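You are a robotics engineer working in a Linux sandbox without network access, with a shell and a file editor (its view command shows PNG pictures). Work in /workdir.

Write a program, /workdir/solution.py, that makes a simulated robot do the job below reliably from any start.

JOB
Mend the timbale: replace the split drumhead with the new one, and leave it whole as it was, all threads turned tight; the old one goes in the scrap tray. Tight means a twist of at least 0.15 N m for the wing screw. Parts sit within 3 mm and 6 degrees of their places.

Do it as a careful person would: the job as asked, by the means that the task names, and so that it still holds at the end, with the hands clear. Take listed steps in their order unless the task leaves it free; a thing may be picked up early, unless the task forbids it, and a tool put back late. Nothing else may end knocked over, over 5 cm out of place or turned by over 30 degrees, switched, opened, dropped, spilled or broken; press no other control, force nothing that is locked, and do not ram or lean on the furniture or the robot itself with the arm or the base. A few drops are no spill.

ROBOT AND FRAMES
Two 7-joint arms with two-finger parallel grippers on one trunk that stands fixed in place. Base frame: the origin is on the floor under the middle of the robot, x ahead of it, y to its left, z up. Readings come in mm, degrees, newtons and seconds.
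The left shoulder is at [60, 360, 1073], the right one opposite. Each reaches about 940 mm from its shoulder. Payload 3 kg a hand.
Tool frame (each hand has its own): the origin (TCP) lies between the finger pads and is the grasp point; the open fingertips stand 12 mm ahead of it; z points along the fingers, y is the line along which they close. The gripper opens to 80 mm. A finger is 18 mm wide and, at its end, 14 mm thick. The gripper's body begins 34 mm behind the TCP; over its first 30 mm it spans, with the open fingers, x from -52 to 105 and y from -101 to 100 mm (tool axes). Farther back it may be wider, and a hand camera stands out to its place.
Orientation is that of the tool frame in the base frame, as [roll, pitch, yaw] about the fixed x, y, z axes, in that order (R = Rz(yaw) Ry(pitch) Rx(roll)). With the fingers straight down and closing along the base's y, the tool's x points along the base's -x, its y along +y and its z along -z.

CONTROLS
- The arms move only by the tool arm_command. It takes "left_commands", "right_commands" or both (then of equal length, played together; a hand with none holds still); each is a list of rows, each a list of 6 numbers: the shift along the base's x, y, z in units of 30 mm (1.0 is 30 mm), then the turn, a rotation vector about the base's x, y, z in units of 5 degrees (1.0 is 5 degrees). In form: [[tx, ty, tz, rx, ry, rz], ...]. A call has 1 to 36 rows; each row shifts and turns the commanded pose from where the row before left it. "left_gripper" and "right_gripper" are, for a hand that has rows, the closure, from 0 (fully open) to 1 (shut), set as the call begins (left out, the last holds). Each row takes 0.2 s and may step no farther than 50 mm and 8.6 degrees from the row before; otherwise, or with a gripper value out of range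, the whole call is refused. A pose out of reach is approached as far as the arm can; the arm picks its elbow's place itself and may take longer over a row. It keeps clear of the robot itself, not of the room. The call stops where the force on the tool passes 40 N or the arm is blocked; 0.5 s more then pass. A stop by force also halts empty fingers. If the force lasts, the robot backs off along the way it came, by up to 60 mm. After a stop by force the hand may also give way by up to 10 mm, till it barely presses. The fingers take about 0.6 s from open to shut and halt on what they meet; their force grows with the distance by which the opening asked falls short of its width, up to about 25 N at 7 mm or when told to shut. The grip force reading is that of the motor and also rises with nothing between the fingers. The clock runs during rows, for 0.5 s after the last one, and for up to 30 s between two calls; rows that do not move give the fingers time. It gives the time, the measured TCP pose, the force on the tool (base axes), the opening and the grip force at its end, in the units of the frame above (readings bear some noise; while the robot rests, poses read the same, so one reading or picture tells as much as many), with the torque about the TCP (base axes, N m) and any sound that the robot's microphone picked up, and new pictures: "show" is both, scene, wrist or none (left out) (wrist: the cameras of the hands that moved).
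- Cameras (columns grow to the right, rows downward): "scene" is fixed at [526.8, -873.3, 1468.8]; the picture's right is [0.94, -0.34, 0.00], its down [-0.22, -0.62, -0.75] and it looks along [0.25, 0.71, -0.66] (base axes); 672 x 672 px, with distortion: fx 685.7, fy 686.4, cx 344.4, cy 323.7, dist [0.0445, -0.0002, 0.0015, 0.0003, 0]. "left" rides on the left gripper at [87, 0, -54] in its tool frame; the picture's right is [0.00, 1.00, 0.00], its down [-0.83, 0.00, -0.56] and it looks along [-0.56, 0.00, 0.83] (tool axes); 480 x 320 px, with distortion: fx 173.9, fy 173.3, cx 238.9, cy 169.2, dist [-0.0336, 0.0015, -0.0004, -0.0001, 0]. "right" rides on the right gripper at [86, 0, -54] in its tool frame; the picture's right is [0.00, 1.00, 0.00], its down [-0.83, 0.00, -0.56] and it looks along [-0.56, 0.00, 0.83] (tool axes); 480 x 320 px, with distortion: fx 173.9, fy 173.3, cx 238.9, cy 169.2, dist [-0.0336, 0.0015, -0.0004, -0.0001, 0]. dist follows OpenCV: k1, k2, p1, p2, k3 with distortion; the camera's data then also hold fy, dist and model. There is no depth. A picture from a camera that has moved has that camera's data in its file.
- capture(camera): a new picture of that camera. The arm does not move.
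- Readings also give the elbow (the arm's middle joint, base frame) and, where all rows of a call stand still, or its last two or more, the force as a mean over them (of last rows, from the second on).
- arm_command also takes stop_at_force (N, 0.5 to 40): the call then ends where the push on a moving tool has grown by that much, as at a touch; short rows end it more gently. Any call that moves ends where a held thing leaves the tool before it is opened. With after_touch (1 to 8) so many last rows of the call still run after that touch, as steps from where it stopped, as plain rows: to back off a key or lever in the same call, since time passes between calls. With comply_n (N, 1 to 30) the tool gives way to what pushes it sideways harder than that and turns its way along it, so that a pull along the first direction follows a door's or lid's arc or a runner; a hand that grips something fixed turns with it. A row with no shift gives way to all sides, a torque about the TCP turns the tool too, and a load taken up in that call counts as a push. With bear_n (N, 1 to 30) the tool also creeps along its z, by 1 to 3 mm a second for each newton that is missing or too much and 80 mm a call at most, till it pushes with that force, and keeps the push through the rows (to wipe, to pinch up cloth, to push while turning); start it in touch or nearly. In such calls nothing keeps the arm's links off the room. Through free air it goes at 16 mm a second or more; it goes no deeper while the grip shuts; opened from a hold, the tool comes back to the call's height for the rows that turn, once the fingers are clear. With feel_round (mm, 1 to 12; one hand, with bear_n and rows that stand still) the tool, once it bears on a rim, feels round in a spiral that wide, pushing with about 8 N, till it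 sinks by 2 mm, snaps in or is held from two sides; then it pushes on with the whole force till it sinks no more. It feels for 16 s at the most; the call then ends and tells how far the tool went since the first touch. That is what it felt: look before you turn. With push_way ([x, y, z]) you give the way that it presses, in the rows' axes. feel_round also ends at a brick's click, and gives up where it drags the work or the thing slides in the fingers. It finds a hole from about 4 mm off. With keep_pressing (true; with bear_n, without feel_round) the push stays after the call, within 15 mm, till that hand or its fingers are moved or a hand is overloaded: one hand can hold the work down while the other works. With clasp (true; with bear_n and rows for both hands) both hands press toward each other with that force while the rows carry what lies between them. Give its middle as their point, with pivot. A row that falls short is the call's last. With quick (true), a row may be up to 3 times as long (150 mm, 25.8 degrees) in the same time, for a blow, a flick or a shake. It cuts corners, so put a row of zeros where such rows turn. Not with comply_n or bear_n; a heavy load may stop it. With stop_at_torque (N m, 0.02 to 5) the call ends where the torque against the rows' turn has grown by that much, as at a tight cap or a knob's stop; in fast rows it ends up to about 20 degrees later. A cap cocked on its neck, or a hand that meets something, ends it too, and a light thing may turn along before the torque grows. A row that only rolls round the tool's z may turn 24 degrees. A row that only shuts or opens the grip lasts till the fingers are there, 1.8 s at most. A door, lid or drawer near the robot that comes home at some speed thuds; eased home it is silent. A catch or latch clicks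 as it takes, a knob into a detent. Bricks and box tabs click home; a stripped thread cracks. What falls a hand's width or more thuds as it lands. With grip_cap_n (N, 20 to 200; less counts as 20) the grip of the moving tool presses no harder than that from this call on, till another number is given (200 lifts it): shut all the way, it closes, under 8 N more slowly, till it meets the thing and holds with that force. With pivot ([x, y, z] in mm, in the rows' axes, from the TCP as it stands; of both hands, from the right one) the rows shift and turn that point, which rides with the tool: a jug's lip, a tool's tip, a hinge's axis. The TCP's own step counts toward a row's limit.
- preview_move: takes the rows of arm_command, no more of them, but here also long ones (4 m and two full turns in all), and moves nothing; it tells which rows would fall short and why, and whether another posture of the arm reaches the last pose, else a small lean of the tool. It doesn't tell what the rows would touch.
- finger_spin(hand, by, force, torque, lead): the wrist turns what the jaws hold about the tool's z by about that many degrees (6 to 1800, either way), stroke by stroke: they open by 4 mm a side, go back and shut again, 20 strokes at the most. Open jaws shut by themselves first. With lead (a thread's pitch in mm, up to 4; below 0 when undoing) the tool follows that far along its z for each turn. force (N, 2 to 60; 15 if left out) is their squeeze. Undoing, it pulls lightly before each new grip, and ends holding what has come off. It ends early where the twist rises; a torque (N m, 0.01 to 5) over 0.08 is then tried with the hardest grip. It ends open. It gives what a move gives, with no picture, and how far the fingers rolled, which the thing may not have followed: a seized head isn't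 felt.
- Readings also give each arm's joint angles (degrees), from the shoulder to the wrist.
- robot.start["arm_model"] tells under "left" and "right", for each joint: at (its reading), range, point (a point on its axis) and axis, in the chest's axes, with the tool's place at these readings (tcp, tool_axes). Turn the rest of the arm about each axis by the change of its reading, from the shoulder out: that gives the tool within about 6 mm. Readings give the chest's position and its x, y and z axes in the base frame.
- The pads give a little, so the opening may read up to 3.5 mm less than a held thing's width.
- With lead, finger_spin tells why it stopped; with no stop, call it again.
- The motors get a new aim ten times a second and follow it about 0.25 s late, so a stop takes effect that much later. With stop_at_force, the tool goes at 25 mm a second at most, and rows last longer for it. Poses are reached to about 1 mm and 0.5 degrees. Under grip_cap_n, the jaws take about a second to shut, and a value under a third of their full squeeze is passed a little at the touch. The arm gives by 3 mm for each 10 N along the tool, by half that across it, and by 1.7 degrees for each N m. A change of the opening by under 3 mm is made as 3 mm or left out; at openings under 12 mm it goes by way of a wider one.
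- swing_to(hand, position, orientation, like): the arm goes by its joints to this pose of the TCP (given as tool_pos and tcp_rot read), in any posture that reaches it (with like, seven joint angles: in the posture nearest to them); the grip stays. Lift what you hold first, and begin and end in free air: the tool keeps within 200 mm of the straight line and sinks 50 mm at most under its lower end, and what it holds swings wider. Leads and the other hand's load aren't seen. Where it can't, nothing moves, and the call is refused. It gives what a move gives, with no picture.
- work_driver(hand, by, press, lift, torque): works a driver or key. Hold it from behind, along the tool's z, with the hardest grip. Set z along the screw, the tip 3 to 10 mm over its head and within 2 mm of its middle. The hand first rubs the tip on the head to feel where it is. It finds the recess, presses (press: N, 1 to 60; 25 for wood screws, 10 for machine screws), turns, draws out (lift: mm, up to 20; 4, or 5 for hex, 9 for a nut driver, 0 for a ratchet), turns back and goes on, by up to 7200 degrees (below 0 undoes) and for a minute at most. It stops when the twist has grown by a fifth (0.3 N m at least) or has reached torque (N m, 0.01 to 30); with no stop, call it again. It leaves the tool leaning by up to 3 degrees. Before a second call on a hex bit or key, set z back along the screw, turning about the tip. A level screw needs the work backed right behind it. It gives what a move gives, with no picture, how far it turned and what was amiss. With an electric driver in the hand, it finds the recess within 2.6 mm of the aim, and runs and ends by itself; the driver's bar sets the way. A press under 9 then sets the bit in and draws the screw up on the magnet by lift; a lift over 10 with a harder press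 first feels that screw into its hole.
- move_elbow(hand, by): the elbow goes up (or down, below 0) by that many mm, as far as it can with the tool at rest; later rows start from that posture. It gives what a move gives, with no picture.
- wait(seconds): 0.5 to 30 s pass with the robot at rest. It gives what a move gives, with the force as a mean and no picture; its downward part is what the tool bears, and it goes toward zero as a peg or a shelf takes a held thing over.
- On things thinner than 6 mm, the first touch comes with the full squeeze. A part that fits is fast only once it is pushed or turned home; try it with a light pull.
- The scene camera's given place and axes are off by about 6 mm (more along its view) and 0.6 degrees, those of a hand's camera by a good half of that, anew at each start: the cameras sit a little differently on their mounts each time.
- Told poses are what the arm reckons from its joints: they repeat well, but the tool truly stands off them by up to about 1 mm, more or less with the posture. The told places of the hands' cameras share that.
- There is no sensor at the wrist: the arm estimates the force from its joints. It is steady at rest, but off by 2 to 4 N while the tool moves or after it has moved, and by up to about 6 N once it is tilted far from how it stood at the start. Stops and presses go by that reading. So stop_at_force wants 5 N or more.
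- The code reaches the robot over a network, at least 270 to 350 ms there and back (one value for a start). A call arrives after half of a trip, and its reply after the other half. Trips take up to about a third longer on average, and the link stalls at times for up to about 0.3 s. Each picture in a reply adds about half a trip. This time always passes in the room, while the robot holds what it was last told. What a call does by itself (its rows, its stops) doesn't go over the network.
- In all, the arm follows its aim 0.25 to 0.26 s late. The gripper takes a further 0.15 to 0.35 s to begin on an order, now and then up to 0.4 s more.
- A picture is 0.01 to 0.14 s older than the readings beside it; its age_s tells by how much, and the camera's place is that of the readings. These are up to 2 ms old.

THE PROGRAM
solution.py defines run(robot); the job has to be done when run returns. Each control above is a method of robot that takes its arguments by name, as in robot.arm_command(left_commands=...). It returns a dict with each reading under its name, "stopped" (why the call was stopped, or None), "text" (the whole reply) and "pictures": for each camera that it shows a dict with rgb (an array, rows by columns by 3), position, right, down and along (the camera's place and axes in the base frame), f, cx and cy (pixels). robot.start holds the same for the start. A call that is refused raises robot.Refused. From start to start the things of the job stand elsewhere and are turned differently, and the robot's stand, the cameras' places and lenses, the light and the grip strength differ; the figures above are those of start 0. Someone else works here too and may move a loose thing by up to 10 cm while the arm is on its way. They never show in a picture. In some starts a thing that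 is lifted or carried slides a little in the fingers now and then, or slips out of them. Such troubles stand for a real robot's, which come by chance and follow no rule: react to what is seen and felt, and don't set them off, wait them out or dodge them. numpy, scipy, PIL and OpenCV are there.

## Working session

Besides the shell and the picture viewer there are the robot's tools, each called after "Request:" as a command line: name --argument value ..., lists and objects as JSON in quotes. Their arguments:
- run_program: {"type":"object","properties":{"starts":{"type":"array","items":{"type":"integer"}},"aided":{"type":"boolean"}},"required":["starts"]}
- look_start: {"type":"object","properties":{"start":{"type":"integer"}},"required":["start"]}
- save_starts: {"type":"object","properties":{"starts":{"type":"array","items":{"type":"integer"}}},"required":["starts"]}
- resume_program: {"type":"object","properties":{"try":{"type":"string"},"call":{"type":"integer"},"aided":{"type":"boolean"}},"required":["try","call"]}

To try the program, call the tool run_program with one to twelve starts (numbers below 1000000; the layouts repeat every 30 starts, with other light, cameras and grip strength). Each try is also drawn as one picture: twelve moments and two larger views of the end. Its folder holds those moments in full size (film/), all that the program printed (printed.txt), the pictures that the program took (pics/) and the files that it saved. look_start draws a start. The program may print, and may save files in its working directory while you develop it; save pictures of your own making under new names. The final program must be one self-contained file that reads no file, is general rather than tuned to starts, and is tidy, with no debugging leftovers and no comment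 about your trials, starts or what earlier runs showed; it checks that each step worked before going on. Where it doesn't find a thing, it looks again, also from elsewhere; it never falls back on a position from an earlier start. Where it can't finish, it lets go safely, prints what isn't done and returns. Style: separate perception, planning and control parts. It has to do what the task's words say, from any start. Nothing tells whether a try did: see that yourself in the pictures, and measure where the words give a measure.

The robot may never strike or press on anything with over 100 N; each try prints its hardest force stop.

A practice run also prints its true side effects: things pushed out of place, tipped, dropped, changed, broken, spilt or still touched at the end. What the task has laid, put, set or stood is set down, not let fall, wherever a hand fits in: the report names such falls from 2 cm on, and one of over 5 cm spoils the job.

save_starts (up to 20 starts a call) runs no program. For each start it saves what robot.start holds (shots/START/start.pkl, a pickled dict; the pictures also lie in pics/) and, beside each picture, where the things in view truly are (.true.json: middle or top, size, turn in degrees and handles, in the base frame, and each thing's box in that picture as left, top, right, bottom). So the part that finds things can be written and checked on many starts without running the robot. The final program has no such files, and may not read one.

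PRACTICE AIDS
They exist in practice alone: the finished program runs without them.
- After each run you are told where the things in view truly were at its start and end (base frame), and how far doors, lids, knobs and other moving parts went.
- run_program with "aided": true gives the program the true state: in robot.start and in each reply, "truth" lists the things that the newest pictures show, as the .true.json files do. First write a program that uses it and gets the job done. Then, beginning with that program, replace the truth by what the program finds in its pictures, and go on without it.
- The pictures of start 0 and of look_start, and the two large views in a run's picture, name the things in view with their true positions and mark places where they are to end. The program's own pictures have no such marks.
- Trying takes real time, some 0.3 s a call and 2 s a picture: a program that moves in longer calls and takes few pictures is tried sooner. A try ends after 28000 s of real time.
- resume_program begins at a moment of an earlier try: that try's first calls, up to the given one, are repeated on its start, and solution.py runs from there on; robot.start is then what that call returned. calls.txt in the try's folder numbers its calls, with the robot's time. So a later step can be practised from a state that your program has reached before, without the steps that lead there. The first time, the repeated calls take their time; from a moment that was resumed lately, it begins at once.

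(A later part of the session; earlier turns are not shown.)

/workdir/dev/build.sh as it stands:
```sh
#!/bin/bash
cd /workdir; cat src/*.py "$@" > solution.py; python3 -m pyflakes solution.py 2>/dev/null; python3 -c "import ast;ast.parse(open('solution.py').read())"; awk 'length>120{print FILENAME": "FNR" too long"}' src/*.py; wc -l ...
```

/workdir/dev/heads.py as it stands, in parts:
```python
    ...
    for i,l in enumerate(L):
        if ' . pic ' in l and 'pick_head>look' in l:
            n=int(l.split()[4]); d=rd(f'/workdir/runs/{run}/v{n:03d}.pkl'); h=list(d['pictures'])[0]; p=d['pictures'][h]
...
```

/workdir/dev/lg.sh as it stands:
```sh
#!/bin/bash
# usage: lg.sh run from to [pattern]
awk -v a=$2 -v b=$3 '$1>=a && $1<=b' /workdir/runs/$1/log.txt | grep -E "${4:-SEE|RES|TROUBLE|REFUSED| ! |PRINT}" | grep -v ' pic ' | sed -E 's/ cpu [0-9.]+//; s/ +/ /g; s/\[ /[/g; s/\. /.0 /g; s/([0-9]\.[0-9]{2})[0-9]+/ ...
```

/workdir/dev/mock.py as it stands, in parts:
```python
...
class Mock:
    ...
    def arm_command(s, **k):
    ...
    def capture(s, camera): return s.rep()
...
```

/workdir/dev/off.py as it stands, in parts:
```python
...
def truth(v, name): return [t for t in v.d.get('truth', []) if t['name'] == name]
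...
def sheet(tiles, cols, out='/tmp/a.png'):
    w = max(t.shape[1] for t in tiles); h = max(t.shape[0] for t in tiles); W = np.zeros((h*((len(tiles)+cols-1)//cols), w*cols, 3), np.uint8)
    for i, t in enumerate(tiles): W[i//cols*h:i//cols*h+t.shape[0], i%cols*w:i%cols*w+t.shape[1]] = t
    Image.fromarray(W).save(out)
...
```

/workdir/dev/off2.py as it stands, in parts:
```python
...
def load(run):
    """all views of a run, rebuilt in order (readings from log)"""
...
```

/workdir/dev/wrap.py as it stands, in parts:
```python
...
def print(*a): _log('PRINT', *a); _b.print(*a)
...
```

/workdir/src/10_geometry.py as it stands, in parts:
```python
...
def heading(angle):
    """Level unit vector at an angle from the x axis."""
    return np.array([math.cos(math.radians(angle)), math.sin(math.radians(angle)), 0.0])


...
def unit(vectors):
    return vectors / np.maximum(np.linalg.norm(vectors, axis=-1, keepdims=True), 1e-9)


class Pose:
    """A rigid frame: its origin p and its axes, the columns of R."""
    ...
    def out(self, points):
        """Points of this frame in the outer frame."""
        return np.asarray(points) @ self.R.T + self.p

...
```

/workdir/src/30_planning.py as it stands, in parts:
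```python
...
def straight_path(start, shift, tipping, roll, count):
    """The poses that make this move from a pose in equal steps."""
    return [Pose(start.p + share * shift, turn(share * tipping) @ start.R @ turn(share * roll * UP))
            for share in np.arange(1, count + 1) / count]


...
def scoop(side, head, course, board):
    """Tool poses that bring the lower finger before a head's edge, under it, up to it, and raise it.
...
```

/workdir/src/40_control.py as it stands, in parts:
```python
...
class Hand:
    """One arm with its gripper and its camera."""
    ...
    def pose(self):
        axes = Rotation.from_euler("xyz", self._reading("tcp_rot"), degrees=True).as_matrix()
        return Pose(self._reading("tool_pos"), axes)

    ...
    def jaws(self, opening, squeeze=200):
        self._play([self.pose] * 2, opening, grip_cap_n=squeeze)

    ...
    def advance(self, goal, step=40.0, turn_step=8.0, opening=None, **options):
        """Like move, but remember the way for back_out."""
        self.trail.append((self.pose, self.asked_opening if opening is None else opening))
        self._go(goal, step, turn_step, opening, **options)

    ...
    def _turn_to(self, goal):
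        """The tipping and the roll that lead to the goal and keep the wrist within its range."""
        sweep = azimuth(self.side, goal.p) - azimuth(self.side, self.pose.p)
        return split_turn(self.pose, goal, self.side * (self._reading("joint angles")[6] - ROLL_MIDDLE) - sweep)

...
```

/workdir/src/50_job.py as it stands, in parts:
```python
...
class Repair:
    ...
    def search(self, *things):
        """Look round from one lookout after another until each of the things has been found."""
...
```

```bash
cd /workdir; for s in 26 25 23 22; do W=200 dev/lg.sh 021_start$s 195 240 "SEE locate_hoop|TROUBLE|move_hoop" | sed -E 's/DR .*//; s/Tz [-0-9.]+ //; s/q \[.*//; s/park_hoop>//; s/move_hoop>//; s/ \| .*//' | cut -c1-130; echo; done
```

```text
 210 570.5 SEE locate_hoop [710.4 -31.3 831.5] yaw -0.6 tilt 0.2 err [0.4 -0.3 -0.8] dyaw -0.6
 211 578.8 .0 move l [724.8,49.6,914.6] [180.0,0.4,170.8] o 24.0 F [2.1,-1.8,2.3] 
 212 580.3 .0 advance l [724.1,48.8,874.7] [-179.8,0.0,170.0] o 24.0 F [-0.6,-1.8,-0.1] 
 213 582.0 .0 advance l [724.0,48.0,854.6] [-179.8,-0.1,170.5] o 24.0 F [-1.2,-0.2,0.7] 
 214 583.5 .0 jaws l [724.0,48.1,854.9] [-179.8,0.0,170.5] o 2.0 F [-1.4,0.2,0.5] 
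 215 585.7 .0 advance l [723.3,48.1,878.0] [-180.0,-0.3,170.6] o 2.8 F [1.8,-3.1,-6.6] 
 216 588.4 .0 carry>advance l [724.6,49.5,940.2] [-179.6,0.2,170.3] o 2.0 F [1.7,-0.2,-1.7] 
 217 592.4 .0 carry>advance l [663.6,334.0,940.3] [-178.6,-0.1,171.0] o 2.0 F [1.9,-1.8,-1.3] 
 218 596.0 .0 carry>advance l [664.4,335.2,824.5] [-178.6,-0.2,171.0] o 2.0 F [0.6,-3.4,-3.7] 
 219 599.3 .0 advance l [664.4,333.6,805.3] [-178.7,0.0,171.0] o 2.0 F [-0.9,0.2,6.3] 
 220 601.1 .0 jaws l [664.7,333.7,805.3] [-178.7,-0.2,171.0] o 24.0 F [0.2,-0.6,1.1] 
 221 603.0 .0 move l [663.3,333.7,859.5] [-178.7,0.3,171.0] o 24.0 F [0.6,2.0,-1.2] 
 227 612.3 SEE locate_hoop [651.7 253.6 777.8] yaw -5.0 tilt 0.9 err [0.7 0.6 -1.5] dyaw -5.0

 211 577.5 SEE locate_hoop [709.2 -27.8 830.6] yaw -0.3 tilt 1.5 err [-0.8 2.2 -1.7] dyaw -0.3
 212 585.5 .0 move l [722.9,52.4,911.8] [-178.8,-0.5,171.2] o 24.4 F [3.0,-4.4,-1.2] 
 213 587.0 .0 advance l [722.9,51.8,873.0] [-178.3,-1.1,170.4] o 24.4 F [2.6,-3.3,-0.6] 
 214 588.8 .0 advance l [722.9,53.4,852.1] [-178.8,-0.6,170.4] o 24.4 F [2.1,-2.4,0.5] 
 215 590.2 .0 jaws l [723.0,52.7,852.4] [-179.0,-0.5,171.0] o 1.9 F [0.7,-3.5,3.0] 
 216 592.4 .0 advance l [722.7,52.1,873.3] [-179.1,-0.8,170.8] o 2.9 F [4.1,-7.3,-5.5] 
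 217 594.3 .0 carry>advance l [722.7,53.8,939.7] [-178.3,-0.3,170.3] o 1.9 F [1.6,-2.6,-3.5] 
 218 598.3 .0 carry>advance l [661.9,334.8,937.2] [-178.5,-0.2,171.0] o 1.9 F [3.1,-2.1,-2.9] 
 219 600.9 .0 carry>advance l [661.6,334.8,823.5] [-178.3,0.2,171.1] o 1.9 F [2.4,-3.4,-3.7] 
 220 604.0 .0 advance l [661.9,334.6,802.3] [-179.0,0.2,171.0] o 1.9 F [1.3,-1.9,-2.0] 
 221 605.5 .0 jaws l [661.9,334.5,802.4] [-179.0,0.2,171.0] o 23.8 F [2.1,-2.7,-1.1] 
 222 607.3 .0 move l [661.2,334.8,862.7] [-179.0,-0.2,171.0] o 23.8 F [3.7,-3.3,-1.7] 
 228 616.1 SEE locate_hoop [647.1 255.6 777.4] yaw -0.2 tilt 0.5 err [-1.9 0.6 -1.9] dyaw -0.2

 211 598.9 SEE locate_hoop [711.3 -28.7 831.9] yaw -0.9 tilt 0.3 err [1.3 0.3 -0.4] dyaw -0.9
 212 607.0 .0 move l [724.1,50.2,914.1] [-180.0,0.4,170.1] o 24.2 F [-0.4,-1.4,-1.7] 
 213 608.6 .0 advance l [725.1,50.7,875.2] [-179.5,0.0,170.0] o 24.2 F [-0.3,-1.3,-1.5] 
 214 610.5 .0 advance l [725.0,51.0,854.9] [-180.0,0.0,170.4] o 24.2 F [-0.2,-2.1,-1.8] 
 215 612.1 .0 jaws l [724.9,51.1,854.9] [-180.0,0.0,170.4] o 1.8 F [-1.4,-1.2,2.2] 
 216 614.5 .0 advance l [725.1,50.9,880.4] [-179.9,0.3,170.0] o 3.0 F [1.2,-6.1,-8.0] 
 217 616.4 .0 carry>advance l [724.9,52.4,939.6] [-179.5,0.1,169.9] o 1.8 F [0.3,-1.9,-4.2] 
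 218 620.4 .0 carry>advance l [665.4,335.6,939.5] [-178.7,0.2,171.0] o 1.8 F [-0.3,-2.0,-2.7] 
 219 623.1 .0 carry>advance l [664.8,335.1,825.1] [-178.6,0.2,170.5] o 1.8 F [0.3,-1.5,-3.9] 
 220 626.4 .0 advance l [665.7,335.6,802.5] [-178.6,-0.3,170.6] o 1.8 F [0.7,-1.2,-1.9] 
 221 627.9 .0 jaws l [665.6,335.7,802.6] [-178.6,-0.3,170.6] o 23.9 F [0.7,-0.8,-1.3] 
 222 629.9 .0 move l [664.7,334.8,862.4] [-178.6,-0.3,170.6] o 23.9 F [-1.0,-1.5,-2.4] 
 228 639.6 SEE locate_hoop [651.5 255.7 778.8] yaw -0.8 tilt 0.4 err [0.5 0.7 -0.5] dyaw -0.8

 210 571.0 SEE locate_hoop [709.9 -30.1 831.5] yaw -0.0 tilt 0.3 err [-0.1 -0.1 -0.8] dyaw -0.0
 211 578.8 .0 move l [722.7,49.4,915.3] [179.7,-0.2,171.0] o 23.9 F [-1.0,-3.7,-1.8] 
 212 580.3 .0 advance l [722.5,50.3,875.3] [179.7,-0.2,170.9] o 23.9 F [-0.2,-2.3,0.2] 
 213 582.1 .0 advance l [723.0,49.9,855.7] [179.7,-0.2,170.9] o 23.9 F [-1.0,-3.8,1.0] 
 214 583.4 .0 jaws l [723.2,50.0,855.4] [179.7,-0.2,171.0] o 1.9 F [-0.5,-3.6,0.6] 
 215 585.6 .0 advance l [722.3,50.4,879.8] [179.7,-0.4,170.9] o 1.9 F [-0.4,-2.2,-4.0] 
 216 587.5 .0 carry>advance l [722.4,49.7,940.4] [179.8,-0.2,170.9] o 1.9 F [-0.2,-2.6,-3.8] 
 217 591.3 .0 carry>advance l [662.9,333.6,941.0] [-178.7,0.3,171.4] o 1.9 F [0.1,-3.2,-3.1] 
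 218 593.9 .0 carry>advance l [661.6,335.9,824.4] [-178.7,0.1,170.9] o 1.9 F [0.1,-2.2,-1.8] 
 219 597.1 .0 advance l [661.5,335.5,804.2] [-178.7,-0.1,170.9] o 1.9 F [-0.5,-3.2,-1.6] 
 220 598.5 .0 jaws l [661.9,334.5,803.8] [-178.6,-0.3,171.0] o 23.9 F [-1.2,-3.4,-0.7] 
 221 600.3 .0 move l [661.5,335.0,862.8] [-178.7,-0.3,171.0] o 23.9 F [0.0,-1.8,-0.9] 
 227 609.7 SEE locate_hoop [648.3 254.3 778.4] yaw -0.4 tilt 0.2 err [-0.7 0.3 -0.9] dyaw -0.4
```

```bash
cd /workdir; sed -n 212,217p runs/021_start26/calls.txt | cut -c1-200; cat > solution.py <<'EOF'
import numpy as np
def show(r, rep, tag):
    p = r.capture(camera='scene'); T = p['truth']
    H = [t for t in T if t['name'] == 'drum hoop'][0]; h = np.array(H['centre'])
    S = sorted([t for t in T if t['name'] == 'wing screw'], key=lambda t: np.arctan2(t['centre'][1]-h[1], t['centre'][0]-h[0]) % 6.283)
    f = lambda t: f"{t['centre'][2]:.0f}/{t['tilt']}"
    print(tag, rep['left_tool_pos'][2], 'o', rep['left_opening'], rep['left_wrist_force'], 'hoop', H['centre'][:2], f(H), 'S', *map(f, S), 'head', *[f(t) for t in T if t['name'] in ('split drumhead', 'timbale shell')])
def run(robot):
    show(robot, robot.start, 0)
    for i in range(9):
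        rep = robot.arm_command(left_commands=[[0, 0, 4/30, 0, 0, 0]])
        show(robot, rep, i + 1)
EOF
```

```text
212 580.3 s arm_command
213 582.0 s arm_command
214 583.5 s arm_command
215 585.7 s arm_command
216 588.4 s arm_command
217 592.4 s arm_command
```

Request:
resume_program --try "021_start26" --call 214 --aided true

```text
start 26: the program ran to its end; ended at 598 s after 19 calls; force stops 0; side effects: td hoop is still touched; picture: runs/022_start26/film.png
truly, at the start (base frame, mm): new drumhead middle [825.0, 290.0, 784.0], turned -90.0 degrees; drum hoop middle [710.0, -30.0, 843.0], turned -90.0 degrees; wing screw middle [780.0, -100.0, 834.0], turned -90.0 degrees; wing screw middle [780.0, 40.0, 834.0], turned -90.0 degrees; wing screw middle [640.0, 40.0, 835.0], turned -90.0 degrees; wing screw middle [640.0, -100.0, 835.0], turned -90.0 degrees; split drumhead middle [710.0, -30.0, 836.0], turned -90.0 degrees; scrap tray top [820.0, -355.0, 753.0], turned -90.0 degrees; timbale shell middle [710.0, -30.0, 794.0], turned -90.0 degrees
truly, at the end (base frame, mm): new drumhead middle [825.0, 290.0, 784.0], turned -90.0 degrees; drum hoop middle [709.0, -31.0, 861.0], turned -90.0 degrees; wing screw middle [780.0, -100.0, 840.0], turned 155.0 degrees; wing screw middle [780.0, 40.0, 867.0], turned -161.0 degrees; wing screw middle [640.0, 39.0, 867.0], turned -164.0 degrees; wing screw middle [640.0, -100.0, 841.0], turned 158.0 degrees; split drumhead middle [710.0, -29.0, 836.0], turned -90.0 degrees; scrap tray top [820.0, -355.0, 753.0], turned -90.0 degrees; timbale shell middle [710.0, -30.0, 795.0], turned -90.0 degrees; drum board middle [760.0, -30.0, 759.0], turned -90.0 degrees; drum leaflet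 middle [1138.0, -51.0, 873.0], turned -82.0 degrees; scrap tray middle [820.0, -355.0, 760.0], turned -90.0 degrees
0 855.0 o 2.0 [-1.4, 0.2, 0.5] hoop [709.0, -32.0] 843/0 S 839/0 840/0 840/0 839/0 head 835/0 794/0
1 857.7 o 2.0 [-1.3, -0.4, -1.9] hoop [709.0, -32.0] 844/1 S 839/0 840/0 840/0 839/0 head 835/0 794/0
2 862.1 o 2.0 [1.4, -1.3, -3.4] hoop [709.0, -32.0] 849/1 S 842/1 842/1 840/0 839/0 head 835/0 794/0
3 865.3 o 2.0 [0.8, -0.5, -3.2] hoop [709.0, -31.0] 850/2 S 845/2 844/2 840/0 839/0 head 835/0 794/0
4 869.3 o 2.0 [1.7, -0.7, -2.5] hoop [709.0, -31.0] 852/4 S 849/4 848/4 840/0 839/0 head 835/0 794/0
5 873.9 o 2.2 [1.7, -1.5, -2.7] hoop [709.0, -31.0] 854/6 S 853/6 852/6 840/0 839/0 head 835/0 794/0
6 877.6 o 2.5 [0.7, -3.7, -4.7] hoop [709.0, -31.0] 855/7 S 856/7 856/7 840/0 839/0 head 835/0 794/0
7 881.4 o 3.0 [1.4, -3.9, -4.8] hoop [709.0, -31.0] 857/9 S 860/9 859/9 840/0 839/0 head 835/0 794/0
8 884.7 o 3.2 [1.8, -7.0, -6.0] hoop [709.0, -31.0] 859/10 S 863/10 863/10 840/0 839/0 head 835/0 794/0
9 888.7 o 3.5 [0.5, -7.1, -7.0] hoop [709.0, -31.0] 861/11 S 867/11 866/11 841/0 840/0 head 836/0 795/0
```

```bash
cd /workdir; python3 - <<'EOF'
s=open('solution.py').read()
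s=s[:s.index('def run')]+'''def run(robot):
    for dy, dz, rx in [(0,4,0),(0,4,0),(-1,1,0),(-1,1,0),(-1,1,0),(0,4,0),(0,4,0),(0,4,0),(0,8,0),(0,8,0)]:
        rep = robot.arm_command(left_commands=[[0, dy/30, dz/30, rx/5, 0, 0]])
        show(robot, rep, (dy,dz,rx))
'''
open('solution.py','w').write(s)
EOF
```

```text
(no output)
```

Request:
resume_program --try "021_start26" --call 214 --aided true

```text
start 26: the program ran to its end; ended at 599 s after 20 calls; force stops 0; side effects: td hoop is still touched; picture: runs/023_start26/film.png
truly, at the start (base frame, mm): new drumhead middle [825.0, 290.0, 784.0], turned -90.0 degrees; drum hoop middle [710.0, -30.0, 843.0], turned -90.0 degrees; wing screw middle [780.0, -100.0, 834.0], turned -90.0 degrees; wing screw middle [780.0, 40.0, 834.0], turned -90.0 degrees; wing screw middle [640.0, 40.0, 835.0], turned -90.0 degrees; wing screw middle [640.0, -100.0, 835.0], turned -90.0 degrees; split drumhead middle [710.0, -30.0, 836.0], turned -90.0 degrees; scrap tray top [820.0, -355.0, 753.0], turned -90.0 degrees; timbale shell middle [710.0, -30.0, 794.0], turned -90.0 degrees
truly, at the end (base frame, mm): new drumhead middle [825.0, 290.0, 784.0], turned -90.0 degrees; drum hoop middle [709.0, -33.0, 862.0], turned -90.0 degrees; wing screw middle [779.0, -102.0, 839.0], turned 154.0 degrees; wing screw middle [780.0, 37.0, 870.0], turned -162.0 degrees; wing screw middle [640.0, 38.0, 869.0], turned -164.0 degrees; wing screw middle [639.0, -101.0, 840.0], turned 158.0 degrees; split drumhead middle [709.0, -30.0, 835.0], turned -90.0 degrees; scrap tray top [820.0, -355.0, 753.0], turned -90.0 degrees; timbale shell middle [710.0, -31.0, 794.0], turned -90.0 degrees; drum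 board middle [760.0, -30.0, 759.0], turned -90.0 degrees; drum leaflet middle [1138.0, -51.0, 873.0], turned -82.0 degrees; scrap tray middle [820.0, -355.0, 760.0], turned -90.0 degrees
(0, 4, 0) 857.5 o 2.0 [0.1, -0.3, -2.7] hoop [709.0, -32.0] 844/1 S 839/0 840/0 840/0 839/0 head 835/0 794/0
(0, 4, 0) 861.4 o 2.0 [0.7, -1.1, -2.5] hoop [709.0, -32.0] 848/1 S 841/1 841/1 840/0 839/0 head 835/0 794/0
(-1, 1, 0) 862.6 o 2.0 [1.3, -1.3, -1.9] hoop [709.0, -33.0] 849/1 S 842/1 842/1 840/0 839/0 head 835/0 794/0
(-1, 1, 0) 863.8 o 2.0 [0.0, 0.6, -1.9] hoop [710.0, -33.0] 849/2 S 843/2 843/2 840/0 839/0 head 835/0 794/0
(-1, 1, 0) 864.1 o 2.0 [1.2, 1.8, -1.8] hoop [710.0, -33.0] 849/2 S 844/2 843/2 840/0 839/0 head 835/0 794/0
(0, 4, 0) 867.7 o 2.0 [2.6, 0.5, -1.9] hoop [709.0, -33.0] 851/3 S 847/3 847/3 840/0 839/0 head 835/0 794/0
(0, 4, 0) 871.8 o 2.2 [1.3, -0.4, -4.8] hoop [709.0, -33.0] 853/5 S 851/5 850/5 840/0 839/0 head 835/0 794/0
(0, 4, 0) 876.5 o 2.5 [1.3, -0.7, -4.3] hoop [709.0, -34.0] 854/7 S 855/7 854/7 840/0 839/0 head 835/0 794/0
(0, 8, 0) 884.1 o 3.0 [1.2, -0.7, -6.4] hoop [709.0, -32.0] 858/10 S 863/10 861/10 840/0 839/0 head 835/0 794/0
(0, 8, 0) 891.5 o 3.5 [0.6, -1.3, -4.7] hoop [709.0, -33.0] 861/13 S 870/13 869/13 840/0 839/0 head 835/0 794/0
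```

```bash
cd /workdir; for s in 19 20 22 23 24 25 26 27 28 29; do echo -n "$s: "; awk '$1<235' runs/021_start$s/log.txt | grep -E "RES (load|is_free)" | awk '{ if ($4=="load") {a=b; b=substr($5,2)+0} else printf "%s:%.1f ", $5, b-a }'; awk '$1<240' runs/021_start$s/log.txt | grep -E "park_hoop>move_hoop>(advance|jaws)" | sed -n 3,4p | grep -oE "o [0-9.]+ F \[[^]]*\]" | tr '\n' ' '; echo; done; W=200 dev/lg.sh 021_start26 95 205 "is_free|leave" | sed -E 's/DR .*//; s/q \[.*//; s/undo_screws>//' | grep -v RES | cut -c1-130 | tail -24
```

```text
19: True:0.0 True:-0.5 True:0.6 True:0.8 o 2.0 F [-0.8, 0.7, 0.9] o 2.0 F [0.1, 0.7, -3.4] 
20: True:1.2 True:1.2 True:-0.4 True:2.1 o 1.8 F [-1.1, 0.7, 0.8] o 2.2 F [-1.2, -1.6, -5.2] 
22: True:-0.3 True:0.9 True:1.0 True:0.1 o 1.9 F [-0.5, -3.6, 0.6] o 1.9 F [-0.4, -2.2, -4.0] 
23: True:-1.1 True:0.2 True:1.1 True:0.1 o 1.8 F [-1.4, -1.2, 2.2] o 3.0 F [1.2, -6.1, -8.0] 
24: True:0.7 True:-0.6 True:2.4 True:0.8 o 1.9 F [2.6, -0.8, 5.6] o 1.9 F [2.5, -2.7, 0.1] 
25: True:0.9 True:1.5 True:0.4 True:1.3 o 1.9 F [0.7, -3.5, 3.0] o 2.9 F [4.1, -7.3, -5.5] 
26: True:1.4 True:2.0 True:2.2 True:0.7 o 2.0 F [-1.4, 0.2, 0.5] o 2.8 F [1.8, -3.1, -6.6] 
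27: True:-0.1 True:1.5 True:1.5 True:3.0 o 1.8 F [2.4, -2.1, 0.9] o 0.0 F [1.1, -1.0, -1.2] 
28: True:1.5 True:-0.7 True:-0.1 True:1.3 o 2.0 F [-0.8, 0.0, 2.1] o 2.0 F [-0.6, -2.2, -3.4] 
29: True:-0.4 True:1.1 True:1.6 True:1.3 o 1.9 F [0.0, 0.3, -0.9] o 2.1 F [0.5, -1.6, -2.3] 
 103 286.9 .0 is_free>_grip>jaws r [640.6,-100.6,869.8] [179.6,-0.4,-20.0] o 6.5 F [-0.3,1.1,1.4] Tz 0.0 
 104 288.2 .0 is_free>load r [640.6,-100.6,869.8] [179.6,-0.4,-20.0] o 6.5 F [-0.4,0.9,1.2] Tz 0.0 
 105 289.9 .0 is_free>advance r [640.3,-100.3,875.6] [-179.9,0.2,-21.0] o 6.5 F [0.5,-1.6,-0.7] Tz -0.05 
 106 291.3 .0 is_free>load r [640.3,-100.3,875.5] [-179.9,0.2,-21.0] o 6.5 F [0.6,-1.7,-0.8] Tz -0.05 
 107 293.0 .0 is_free>move r [639.9,-100.7,869.8] [180.0,0.2,-21.0] o 6.5 F [-0.1,-2.0,-0.8] Tz -0.06 
 108 294.5 .0 leave>jaws r [640.0,-100.5,870.0] [180.0,0.2,-21.0] o 36.5 F [1.0,-1.2,0.5] Tz -0.06 
 109 296.1 .0 leave>move r [640.2,-100.6,910.5] [-179.9,0.2,-21.0] o 36.5 F [-0.1,1.0,0.3] Tz -0.32 
 149 416.5 .0 is_free>_grip>jaws l [640.8,39.6,870.0] [179.9,0.4,-163.3] o 6.5 F [0.4,-1.1,1.4] Tz -0.16 
 150 417.9 .0 is_free>load l [640.7,39.6,870.0] [179.9,0.5,-163.3] o 6.5 F [0.5,-0.7,1.3] Tz -0.17 
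 151 419.6 .0 is_free>advance l [640.6,39.6,874.5] [-179.9,-0.2,-163.9] o 6.5 F [0.4,-0.7,-0.9] Tz -0.1 
 152 420.9 .0 is_free>load l [640.7,39.5,874.5] [-179.9,-0.2,-163.9] o 6.5 F [0.3,-0.8,-0.9] Tz -0.1 
 153 422.4 .0 is_free>move l [640.1,39.6,870.6] [-179.9,-0.2,-163.9] o 6.5 F [0.9,0.5,1.3] Tz 0.01 
 154 423.9 .0 leave>jaws l [640.1,39.5,870.7] [179.7,0.1,-163.9] o 36.5 F [1.3,-0.7,0.6] Tz 0.01 
 155 425.4 .0 leave>move l [639.7,39.7,910.9] [179.7,0.1,-163.9] o 36.5 F [1.4,-2.5,-0.7] Tz -0.17 
 194 543.0 .0 is_free>_grip>jaws r [777.9,-102.0,870.1] [-180.0,0.0,-24.7] o 6.5 F [-0.3,-0.7,2.3] Tz -0.05 
 195 544.4 .0 is_free>load r [777.8,-102.0,870.1] [-180.0,0.0,-24.7] o 6.5 F [-0.2,-0.6,2.3] Tz -0.05 
 196 546.0 .0 is_free>advance r [779.1,-100.9,874.9] [-180.0,0.0,-25.2] o 6.5 F [-0.4,0.1,1.5] Tz -0.17 
 197 547.4 .0 is_free>load r [779.1,-100.8,874.9] [-180.0,0.0,-25.2] o 6.5 F [-0.4,0.0,1.6] Tz -0.16 
 198 549.0 .0 is_free>move r [779.5,-102.4,871.1] [-179.9,0.0,-25.2] o 6.2 F [0.7,0.8,0.3] Tz -0.16 
 199 550.6 .0 leave>jaws r [779.3,-102.8,870.5] [-179.9,0.0,-25.7] o 36.2 F [0.2,-0.2,1.1] Tz -0.09 
 200 552.0 .0 leave>move r [779.3,-103.3,909.8] [-179.9,0.0,-25.7] o 36.2 F [0.0,-1.8,-1.1] Tz -0.1 
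```

```bash
cd /workdir; python3 - <<'EOF'
s=open('solution.py').read()
s=s[:s.index('def run')]+'''def run(robot):
    for dy, dz, rx in [(0,1,-1.5),(0,1,-1.5),(0,1,-1.5),(0,1,-1.5),(0,3,0),(0,3,0),(0,4,0),(0,4,0),(0,8,2),(0,8,2)]:
        rep = robot.arm_command(left_commands=[[0, dy/30, dz/30, rx/5, 0, 0]])
        show(robot, rep, (dy,dz,rx))
'''
open('solution.py','w').write(s)
EOF
```

```text
(no output)
```

Request:
resume_program --try "021_start26" --call 214 --aided true

```text
start 26: the program ran to its end; ended at 599 s after 20 calls; force stops 0; side effects: td hoop is still touched; picture: runs/024_start26/film.png
truly, at the start (base frame, mm): new drumhead middle [825.0, 290.0, 784.0], turned -90.0 degrees; drum hoop middle [710.0, -30.0, 843.0], turned -90.0 degrees; wing screw middle [780.0, -100.0, 834.0], turned -90.0 degrees; wing screw middle [780.0, 40.0, 834.0], turned -90.0 degrees; wing screw middle [640.0, 40.0, 835.0], turned -90.0 degrees; wing screw middle [640.0, -100.0, 835.0], turned -90.0 degrees; split drumhead middle [710.0, -30.0, 836.0], turned -90.0 degrees; scrap tray top [820.0, -355.0, 753.0], turned -90.0 degrees; timbale shell middle [710.0, -30.0, 794.0], turned -90.0 degrees
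truly, at the end (base frame, mm): new drumhead middle [825.0, 290.0, 784.0], turned -90.0 degrees; drum hoop middle [710.0, -32.0, 860.0], turned -90.0 degrees; wing screw middle [781.0, -100.0, 839.0], turned 155.0 degrees; wing screw middle [780.0, 40.0, 866.0], turned -161.0 degrees; wing screw middle [640.0, 39.0, 865.0], turned -164.0 degrees; wing screw middle [641.0, -101.0, 840.0], turned 159.0 degrees; split drumhead middle [710.0, -29.0, 836.0], turned -90.0 degrees; scrap tray top [820.0, -355.0, 753.0], turned -90.0 degrees; timbale shell middle [710.0, -31.0, 794.0], turned -90.0 degrees; drum board middle [760.0, -30.0, 759.0], turned -90.0 degrees; drum leaflet middle [1138.0, -51.0, 873.0], turned -82.0 degrees; scrap tray middle [820.0, -355.0, 760.0], turned -90.0 degrees
(0, 1, -1.5) 855.0 o 2.0 [0.2, -1.1, 0.5] hoop [709.0, -32.0] 843/0 S 839/0 840/0 840/0 839/0 head 835/0 794/0
(0, 1, -1.5) 855.4 o 2.0 [0.7, -0.4, -0.5] hoop [710.0, -32.0] 845/2 S 839/0 840/0 840/0 839/0 head 835/0 794/0
(0, 1, -1.5) 857.0 o 2.0 [1.6, -1.2, -1.5] hoop [710.0, -32.0] 846/1 S 839/0 840/0 840/0 839/0 head 835/0 794/0
(0, 1, -1.5) 857.6 o 2.2 [1.0, -1.7, -1.8] hoop [709.0, -32.0] 846/1 S 839/0 840/0 840/0 839/0 head 835/0 794/0
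(0, 3, 0) 859.8 o 2.5 [1.6, -2.2, -3.6] hoop [709.0, -32.0] 847/0 S 840/0 840/0 840/0 839/0 head 835/0 794/0
(0, 3, 0) 863.3 o 2.8 [2.1, -1.9, -3.2] hoop [710.0, -33.0] 849/2 S 843/2 842/2 840/0 839/0 head 835/0 794/0
(0, 4, 0) 867.8 o 3.0 [1.7, -2.0, -4.7] hoop [709.0, -32.0] 850/4 S 847/4 846/4 840/0 839/0 head 835/0 794/0
(0, 4, 0) 871.5 o 3.2 [1.1, -2.2, -4.9] hoop [710.0, -31.0] 852/5 S 852/5 849/5 840/0 839/0 head 835/0 794/0
(0, 8, 2) 880.9 o 3.8 [0.5, -1.5, -5.6] hoop [709.0, -31.0] 856/9 S 860/9 857/9 840/0 839/0 head 835/0 794/0
(0, 8, 2) 887.7 o 3.8 [1.4, -5.3, -5.9] hoop [710.0, -32.0] 860/11 S 866/11 865/11 840/0 839/0 head 836/0 794/0
```

```bash
cd /workdir; for a in "20 258 296" "28 266 305" "27 292 330"; do set -- $a; W=220 dev/lg.sh 021_start$1 $2 $3 "SEE locate_head|TROUBLE|pick_head|back_out" | sed -E 's/DR .*//; s/Tz [-0-9.]+ //; s/seat_new_head>//; s/pick_head>//; s/_check_arrival.*//; s/ [0-9.]+ \.0 / /; s/q \[.*//' | cut -c1-135 | head -24; echo; done
```

```text
 264 716.6 SEE locate_head [824.5 190.0 779.2] yaw -0.0 tilt 0.6 err [-0.5 0.0 0.6] dyaw 0.0 | true [825.0 190.0 778.6] tilt 0 top 790.
 265 swing>rise>move l [823.7,188.5,1019.7] [180.0,0.1,179.9] o 80.0 F [-1.0,0.1,-0.5] 
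 266 swing l [803.9,295.0,1020.4] [-122.8,-0.2,-168.9] o 80.0 F [0.2,0.6,0.4] 
 267 advance l [804.2,295.1,851.7] [-122.7,0.2,-169.1] o 80.0 F [0.2,1.1,1.5] 
 268 advance l [807.5,276.2,812.4] [-122.8,0.2,-169.1] o 80.0 F [0.9,1.7,3.1] 
 269 726.5 SEE locate_head [824.7 191.1 778.0 ] yaw -0.0 tilt 0.1 err [-0.3 1.1 -0.6] dyaw 0.0 | true [825.0 190.0 778.6] tilt 0 top 79
 270 advance l [812.1,255.1,811.2] [-123.0,-0.4,-169.1] o 80.0 F [-0.3,1.2,-0.1] 
 271 advance l [812.0,255.6,816.9] [-122.8,0.1,-168.5] o 80.0 F [0.6,1.4,-0.6] 
 272 advance l [810.3,266.8,834.7] [-108.3,0.3,-168.9] o 80.0 F [1.3,0.3,0.2] 
 273 jaws l [810.2,266.8,835.1] [-108.3,0.3,-169.3] o 0.0 F [0.6,1.0,1.4] 
 273 734.7 TROUBLE the fingers do not hold a drumhead by its ring _trouble
 274 back_out>jaws l [810.2,266.8,835.1] [-108.3,0.3,-169.3] o 79.7 F [0.5,1.1,1.1] 
 275 back_out l [811.6,255.4,817.0] [-122.7,0.1,-168.2] o 79.7 F [-0.2,1.4,2.3] 
 276 back_out l [812.2,254.8,811.0] [-122.9,-0.5,-169.2] o 79.7 F [-0.4,1.7,1.4] 
 277 back_out l [808.0,276.6,811.6] [-123.1,0.1,-169.2] o 79.7 F [0.1,-0.1,1.1] 
 278 back_out l [803.7,295.4,852.0] [-122.8,0.4,-169.2] o 79.7 F [0.4,1.0,0.3] 
 279 back_out l [803.2,295.0,1019.2] [-122.5,-0.4,-169.0] o 79.7 F [1.3,1.1,0.3] 
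 288 770.7 SEE locate_head [815.8 174.2 782.3] yaw 0.0 tilt 3.6 err [-1.2 0.2 -0.3] dyaw 0.0 | true [817.0 174.0 782.6] tilt 3 top 799.
 289 swing>rise>move l [824.9,190.3,1019.7] [179.7,0.5,180.0] o 79.7 F [-0.8,-0.7,-0.5] 
 290 swing l [794.9,281.8,1019.9] [-120.3,0.0,-168.9] o 79.7 F [-0.2,0.7,1.5] 
 291 advance l [795.2,280.3,858.2] [-120.3,0.0,-169.0] o 79.7 F [-0.3,0.9,1.6] 
 292 advance l [798.8,268.3,827.4] [-121.6,-0.4,-168.7] o 77.8 F [-8.7,9.7,26.3] 
 292 780.1 TROUBLE the left hand cannot reach its goal advance>
 293 back_out l [795.1,274.2,846.8] [-119.1,0.4,-169.0] o 79.7 F [-0.8,1.4,0.4] 

 270 709.2 SEE locate_head [823.8 288.0 779.4] yaw 0.0 tilt 0.6 err [-1.2 -2.0 0.8] dyaw 0.0 | true [825.0 290.0 778.6] tilt 0 top 790.
 271 swing>rise>move l [823.3,286.7,1020.1] [179.9,-0.2,-179.9] o 79.9 F [-0.7,0.4,-0.6] 
 272 swing l [802.4,393.3,1020.1] [-123.2,0.1,-168.1] o 79.9 F [1.6,-3.9,-0.7] 
 273 advance l [801.7,392.4,852.2] [-122.7,0.0,-168.3] o 79.9 F [1.5,-2.0,0.9] 
 274 advance l [805.3,373.1,811.6] [-122.8,-0.1,-168.3] o 79.9 F [1.4,-1.4,1.0] 
 275 718.8 SEE locate_head [825.1 288.7 779.1] yaw 0.0 tilt 0.6 err [0.1 -1.3 0.4] dyaw 0.0 | true [825.0 290.0 778.6] tilt 0 top 790.0
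 276 advance l [812.3,352.8,811.1] [-123.3,0.1,-168.2] o 79.9 F [1.2,-0.2,-0.1] 
 277 advance l [812.2,352.1,816.6] [-123.3,0.1,-168.2] o 79.9 F [1.5,-1.5,-1.7] 
 278 advance l [809.0,365.0,834.6] [-107.8,0.0,-168.3] o 79.9 F [1.2,-2.2,-0.3] 
 279 jaws l [808.9,365.0,834.2] [-107.8,-0.1,-168.3] o 6.1 F [1.3,-2.2,0.2] 
 280 728.7 ! carry>advance l [809.0,360.7,859.4] [-107.9,-0.1,-168.3] o 0.0 F [1.6,-1.9,-1.2] 
 280 728.7 TROUBLE the left hand met something in its way carry>advance>
 281 back_out l [809.7,365.4,833.7] [-107.8,-0.1,-168.3] o 0.0 F [0.3,-2.1,0.6] 
 282 back_out>jaws l [809.7,365.2,833.7] [-107.8,-0.1,-168.3] o 79.9 F [0.4,-1.9,0.6] 
 283 back_out l [812.0,351.7,817.8] [-123.3,0.4,-168.2] o 79.9 F [1.0,-0.5,0.7] 
 284 back_out l [811.9,353.2,810.4] [-123.4,-0.1,-168.3] o 79.9 F [0.6,-1.2,0.4] 
 285 back_out l [804.8,373.0,811.3] [-122.9,-0.3,-168.3] o 79.9 F [1.7,-2.4,-0.1] 
 286 back_out l [802.0,391.5,852.5] [-122.8,0.1,-168.2] o 79.9 F [1.8,-2.6,-2.3] 
 287 back_out l [801.7,393.6,1020.1] [-122.8,0.1,-168.3] o 79.9 F [0.8,-1.4,-1.8] 
 296 766.3 SEE locate_head [822.2 259.9 778.7] yaw -0.1 tilt 3.9 err [0.2 -0.1 0.1] dyaw 0.0 | true [822.0 260.0 778.6] tilt 7 top 804.
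 298 769.3 SEE locate_head [822.0 259.3 778.9] yaw -0.1 tilt 4.8 err [-0.0 -0.7 0.3] dyaw 0.0 | true [822.0 260.0 778.6] tilt 7 top 804
 299 swing>rise>move l [822.1,259.8,1019.0] [180.0,0.1,180.0] o 79.9 F [0.5,0.6,1.3] 
 300 swing l [799.7,366.2,1019.8] [-120.4,0.0,-168.3] o 79.9 F [1.5,-2.8,-1.4] 
 301 advance l [799.8,365.9,858.6] [-120.5,0.1,-168.4] o 79.9 F [1.2,-1.0,0.3] 

 295 754.6 SEE locate_head [824.7 289.6 780.3] yaw -0.0 tilt 0.8 err [-0.3 -0.4 1.7] dyaw 0.0 | true [825.0 290.0 778.6] tilt 0 top 790
 296 swing>rise>move l [819.9,288.1,1021.2] [179.8,0.1,-180.0] o 79.9 F [0.4,0.0,-0.9] 
 297 swing l [804.7,395.5,1019.9] [-122.6,-0.1,-169.4] o 79.9 F [1.7,-1.6,-0.3] 
 298 advance l [805.0,394.4,853.6] [-122.6,-0.1,-169.5] o 79.9 F [1.3,0.9,2.6] 
 299 advance l [808.4,375.8,811.7] [-122.7,-0.2,-169.4] o 79.9 F [0.6,1.2,1.0] 
 300 764.0 SEE locate_head [825.3 290.1 779.5] yaw 0.0 tilt 0.9 err [0.3 0.1 0.9] dyaw 0.0 | true [825.0 290.0 778.6] tilt 0 top 790.0
 301 advance l [813.3,354.6,811.5] [-122.9,0.3,-169.5] o 79.9 F [0.2,0.4,2.5] 
 302 advance l [813.4,354.1,816.9] [-122.9,0.3,-169.4] o 79.9 F [3.2,0.7,0.2] 
 303 advance l [811.1,366.8,834.2] [-108.1,0.0,-169.1] o 79.9 F [2.6,-1.1,1.6] 
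 304 jaws l [810.9,367.0,834.4] [-108.1,0.0,-169.1] o 0.0 F [1.6,1.3,1.1] 
 304 771.6 TROUBLE the fingers do not hold a drumhead by its ring _trouble
 305 back_out>jaws l [810.9,367.1,834.4] [-108.1,0.0,-169.1] o 79.9 F [1.5,1.3,1.1] 
 306 back_out l [813.3,354.4,816.9] [-122.7,0.0,-169.2] o 79.9 F [0.2,-0.1,1.3] 
 307 back_out l [813.1,354.0,810.9] [-122.9,0.5,-169.8] o 79.9 F [2.2,-2.3,1.7] 
 308 back_out l [808.8,375.1,811.8] [-122.9,-0.6,-169.2] o 79.9 F [1.1,-1.8,0.0] 
 309 back_out l [804.6,393.9,854.1] [-122.8,-0.1,-169.5] o 79.9 F [1.1,0.3,-0.8] 
 310 back_out l [804.2,396.0,1019.3] [-122.4,0.1,-169.4] o 79.9 F [0.1,-0.4,1.4] 
 319 806.2 SEE locate_head [820.0 275.3 780.6] yaw -0.0 tilt 0.8 err [-0.0 0.3 1.9] dyaw 0.0 | true [820.0 275.0 778.6] tilt 0 top 790.
 320 swing>rise>move l [824.9,289.7,1020.1] [179.9,0.1,-179.9] o 79.9 F [1.8,-0.6,-1.8] 
 321 swing l [799.6,381.0,1019.8] [-122.5,-0.1,-169.3] o 79.9 F [0.9,-0.8,2.2] 
 322 advance l [800.4,381.0,853.1] [-122.3,0.2,-169.4] o 79.9 F [1.9,-1.3,0.6] 
 323 advance l [804.0,361.6,813.0] [-122.3,0.2,-169.4] o 79.9 F [1.2,-0.1,2.3] 
 324 815.4 SEE locate_head [820.1 275.8 779.4] yaw 0.0 tilt 0.9 err [0.1 0.8 0.7] dyaw 0.0 | true [820.0 275.0 778.6] tilt 0 top 790.0
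 325 advance l [808.5,340.8,811.9] [-122.8,0.1,-169.5] o 79.9 F [4.7,3.8,2.1] 
```

```bash
cd /workdir; cat > dev/scoops.py <<'EOF'
exec(open('/workdir/dev/off.py').read())
import re
for D in sorted(sum([glob.glob(f'/workdir/runs/{a}*') for a in sys.argv[1:]], [])):
    L=open(D+'/log.txt').read().split('\n')
    for i,l in enumerate(L):
        if 'pick_head>jaws' not in l: continue
        j=i
        while 'SEE locate_head' not in L[j]: j-=1
        m=re.search(r'true \[(.*?)\]',L[j]); 
        if not m: continue
        c=np.array(m[1].split(),float); err=np.array(re.search(r'err \[(.*?)\]',L[j])[1].split(),float); out=[]
        for k in range(j+1,i+1):
            m=re.match(r'\s*(\d+)\s+([\d.]+) [.!] \S+ ([lr]) (\[.*?\]) (\[.*?\]) o (\S+)',L[k])
            if not m: continue
            P=Pose(eval(m[4]),Rotation.from_euler('xyz',eval(m[5]),degrees=True).as_matrix()); sd=1 if m[3]=='l' else -1; o=float(m[6])
            if o<70: break
            tip=P.out([0,sd*40,12]); way=unit(P.R[:,2]*[1,1,0]); edge=c-84*way
            out.append(f"{(tip-edge)@way:5.1f},{tip[2]-edge[2]:5.1f}")
        nx=re.search(r' o (\S+)',L[i+1]) ; nx2=re.search(r' o (\S+)',L[i+2])
        print(D.split('_start')[-1].rjust(3),'new' if 'seat_new' in l else 'old',' | '.join(out),'o',o,nx and nx[1],nx2 and nx2[1],f'err {-err@way:.1f}')
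EOF
python3 dev/scoops.py 021 019 | sort -k2,2 -s
```

```text
  0 new   6.6, -7.7 |   6.3, -1.5 |   5.0, 14.4 o 6.4 6.4 6.4 err 0.1
  1 new   7.3, -7.8 |   7.1, -1.5 |   6.0, 14.3 o 6.2 6.2 6.2 err -1.0
 21 new   7.2, -6.7 |   5.8, -1.3 |   4.7, 14.7 o 0.0 None 80.0 err -0.2
 21 new   7.6, -8.6 |   6.1, -2.1 |   5.6, 13.6 o 6.0 6.0 6.0 err -0.4
  3 new   5.1, -6.2 |   5.9, -1.3 |   3.5, 14.1 o 6.1 6.1 6.1 err 0.9
  5 new   6.1, -6.3 |   6.2, -0.5 |   4.5, 15.8 o 6.0 6.0 6.0 err 0.3
 19 new   8.6, -7.4 |   8.6, -1.3 |   4.4, 14.5 o 6.2 6.2 6.2 err -0.9
 20 new   5.9, -7.5 |   5.5, -1.8 |   4.6, 14.4 o 0.0 None 79.7 err 1.1
 22 new   7.5, -9.4 |   6.3, -3.9 |   5.3, 13.7 o 6.1 6.1 6.1 err 0.2
 23 new   8.0, -6.7 |   7.3, -2.4 |   4.6, 14.3 o 6.2 6.2 6.2 err -0.1
 24 new   7.9, -6.6 |   6.4, -1.2 |   4.1, 15.7 o 6.1 6.1 6.1 err 0.5
 24 new   4.1, -3.1 |   2.8,  2.1 |   4.3,  9.6 o 6.1 6.1 6.1 err 0.7
 25 new   5.9, -9.7 |   7.1, -3.7 |   4.5, 13.6 o 6.1 6.1 6.1 err 0.5
 26 new   7.5, -7.3 |   7.8, -2.0 |   5.9, 14.5 o 6.2 6.2 6.2 err -0.8
 27 new   6.7, -7.2 |   7.2, -1.8 |   4.9, 13.9 o 0.0 None 79.9 err 0.0
 27 new   5.6, -6.8 |   7.5, -2.6 |   4.5, 14.4 o 6.2 6.2 6.2 err 0.8
 28 new   8.0, -7.5 |   8.7, -2.0 |   6.5, 14.2 o 6.1 0.0 None err -1.3
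 29 new   7.0, -6.8 |   7.1, -1.0 |   5.7, 15.1 o 6.3 6.3 6.3 err -0.1
  0 old   6.4, -5.0 |   7.0,  0.7 |   7.0,  7.4 o 10.0 None 80.0 err 0.6
  0 old   2.6,  0.6 |   6.7,  5.8 |   8.9, 12.3 o 6.0 6.0 6.0 err 1.3
  1 old   5.6, -4.4 |   5.4,  1.1 |   6.0,  8.9 o 6.0 6.0 6.0 err 1.9
 21 old   7.0, -4.3 |   7.2,  0.5 |   6.9,  7.7 o 9.9 None 79.9 err 0.8
 21 old   2.2,  0.7 |   7.8,  6.2 |   9.4, 14.3 o 5.8 5.8 5.8 err 1.7
  3 old   7.2, -5.7 |   7.2, -0.6 |   7.2,  6.5 o 9.9 None 76.0 err 0.3
  3 old   1.6, -0.8 |   6.9,  3.8 |   9.8, 13.1 o 6.1 6.1 6.1 err 1.5
  5 old   8.2, -4.0 |   7.4,  0.5 |   8.1,  8.1 o 9.9 None 79.8 err -0.0
  5 old   3.3,  1.1 |   7.4,  5.6 |  10.1, 14.1 o 5.7 5.7 5.7 err 0.2
  9 old   6.1, -6.1 |   6.8,  0.5 |   6.4,  7.6 o 9.7 None 79.9 err 1.2
  9 old   2.6,  1.1 |   6.7,  4.9 |   9.7, 13.5 o 5.9 5.7 5.7 err 1.4
 19 old   4.2, -3.0 |   4.2,  2.1 |   3.8,  9.4 o 6.0 6.0 6.0 err 0.3
 20 old   3.9, -4.3 |   3.9,  1.5 |   3.9,  8.1 o 5.8 5.8 5.8 err 0.4
 22 old   2.7, -3.8 |   2.8,  2.7 |   2.8,  8.6 o 5.7 5.7 5.7 err 1.3
 23 old   3.0, -3.9 |   2.8,  1.4 |   2.6,  7.4 o 6.0 5.8 5.8 err 1.4
 24 old   2.5, -4.4 |   1.9,  1.4 |   2.8,  8.2 o 5.8 5.8 5.8 err 1.8
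 25 old   2.9, -3.0 |   2.6,  2.0 |   2.5,  8.7 o 5.8 5.8 5.8 err 1.4
 26 old   1.0, -4.4 |   1.0,  1.0 |   1.7,  8.5 o 6.0 6.0 6.0 err 2.9
 27 old   2.3, -2.1 |   1.9,  1.8 |   1.5,  9.9 o 5.7 5.7 5.7 err 2.5
 28 old   2.9, -4.8 |   1.8,  1.5 |   2.6,  8.0 o 5.8 5.8 5.8 err 2.0
 29 old   1.7, -2.7 |   2.2,  2.4 |   1.7,  9.8 o 6.1 6.1 6.1 err 2.3
```

```bash
cd /workdir; cat > /tmp/a.py <<'EOF'
exec(open('/workdir/dev/off2.py').read())
T=[]
for s in (21,0,3,5,1):
    V=load(f'019_start{s}')
    K=[k for k in V if 'seat_new_head>pick_head' in V[k].where]
    for k in K[1::2]:
        v=V[k]; t=truth(v,'new drumhead'); print(s,k,t and (t[0]['centre'],t[0]['tilt'],t[0]['foot_top_z']), v.tool.out([0,40,12]))
        T.append(cv2.resize(v.rgb[60:300,120:440],None,fx=1.5,fy=1.5,interpolation=cv2.INTER_CUBIC))
sheet(T[:6],3)
EOF
python3 /tmp/a.py
```

```text
21 41 ([826.0, 283.0, 784.0], 0, [779.0, 790.0]) [817.87 369.44 794.02]
21 47 ([826.0, 280.0, 791.0], 5, [778.0, 804.0]) [817.36 361.19 792.59]
0 41 ([825.0, 186.0, 792.0], 5, [778.0, 805.0]) [818.19 268.87 793.61]
3 43 ([825.0, 288.0, 791.0], 5, [778.0, 804.0]) [816.15 369.86 792.96]
5 41 ([825.0, 336.0, 792.0], 5, [778.0, 805.0]) [817.36 418.85 794.54]
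1 37 ([826.0, 237.0, 792.0], 5, [778.0, 805.0]) [817.16 316.86 792.86]
```

View /tmp/a.png

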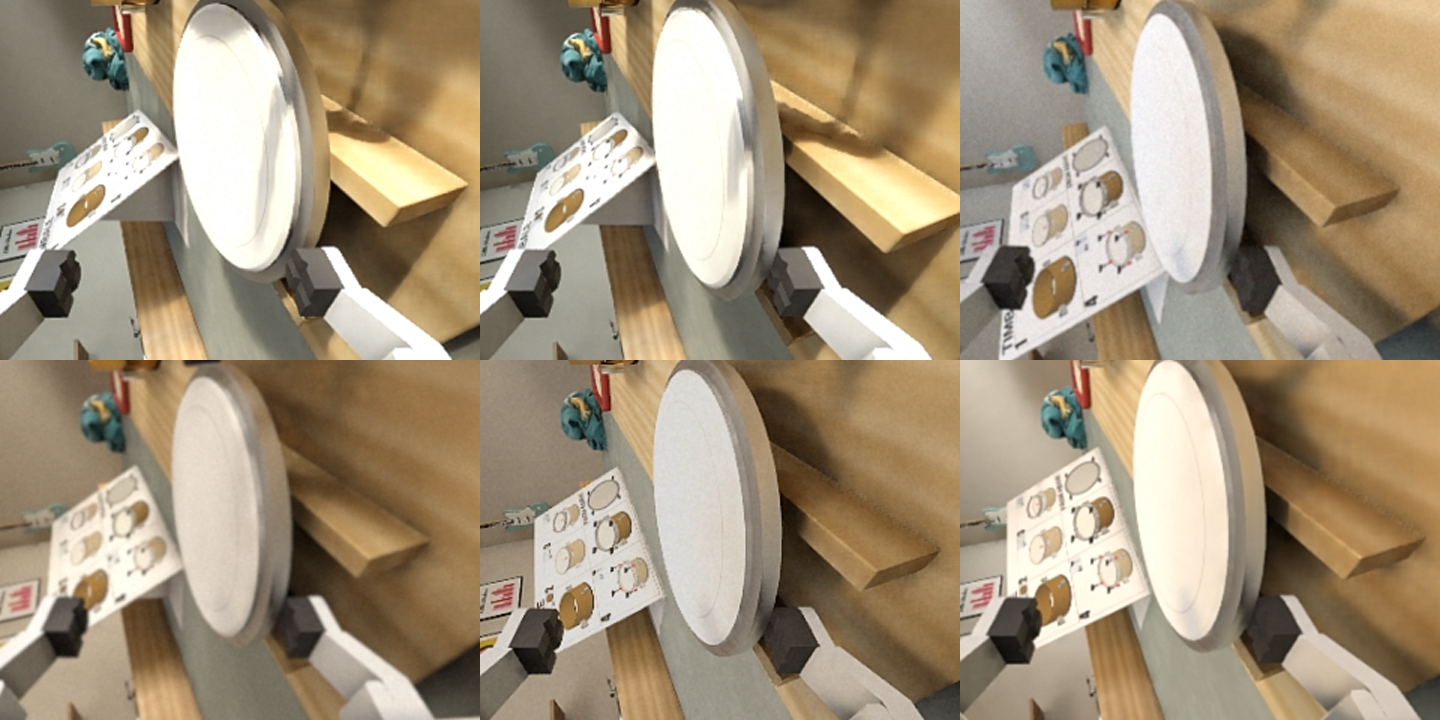

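```bash
cd /workdir; cat > dev/x2.py <<'EOF'

def run(robot):
    Hand._view = lambda s, r: None
    hand = Hand(robot, 'left'); seen = Pose([824.7, 191.1, 778.0]); course = -79
    def show(tag):
        t = [t for t in robot.capture(camera='scene')['truth'] if t['name'] == 'new drumhead'][0]
        tip = hand.pose.out([0, hand.opening / 2, 12]); H = np.array(t['centre']); way = heading(course)
        print(tag, 'tip', tip.round(1), 'tilt %.0f' % (hand.pose.tilt), 'head', H, t['tilt'], 'depth %.1f' % ((tip - H) @ way + 84), 'o', hand.opening)
    P = scoop(1, seen, course, 749)
    show('ready')
    for p in P[1:3]: hand.advance(p, step=4, turn_step=3); show('s')
    a = hand.pose; tipping, roll = hand._turn_to(P[3])
    for p in straight_path(a, P[3].p - a.p, tipping, roll, 5): hand.advance(p, step=4, turn_step=3); show('r')
    hand.jaws(0); show('shut')
EOF
dev/build.sh dev/x2.py
```

```text
1364 solution.py
```

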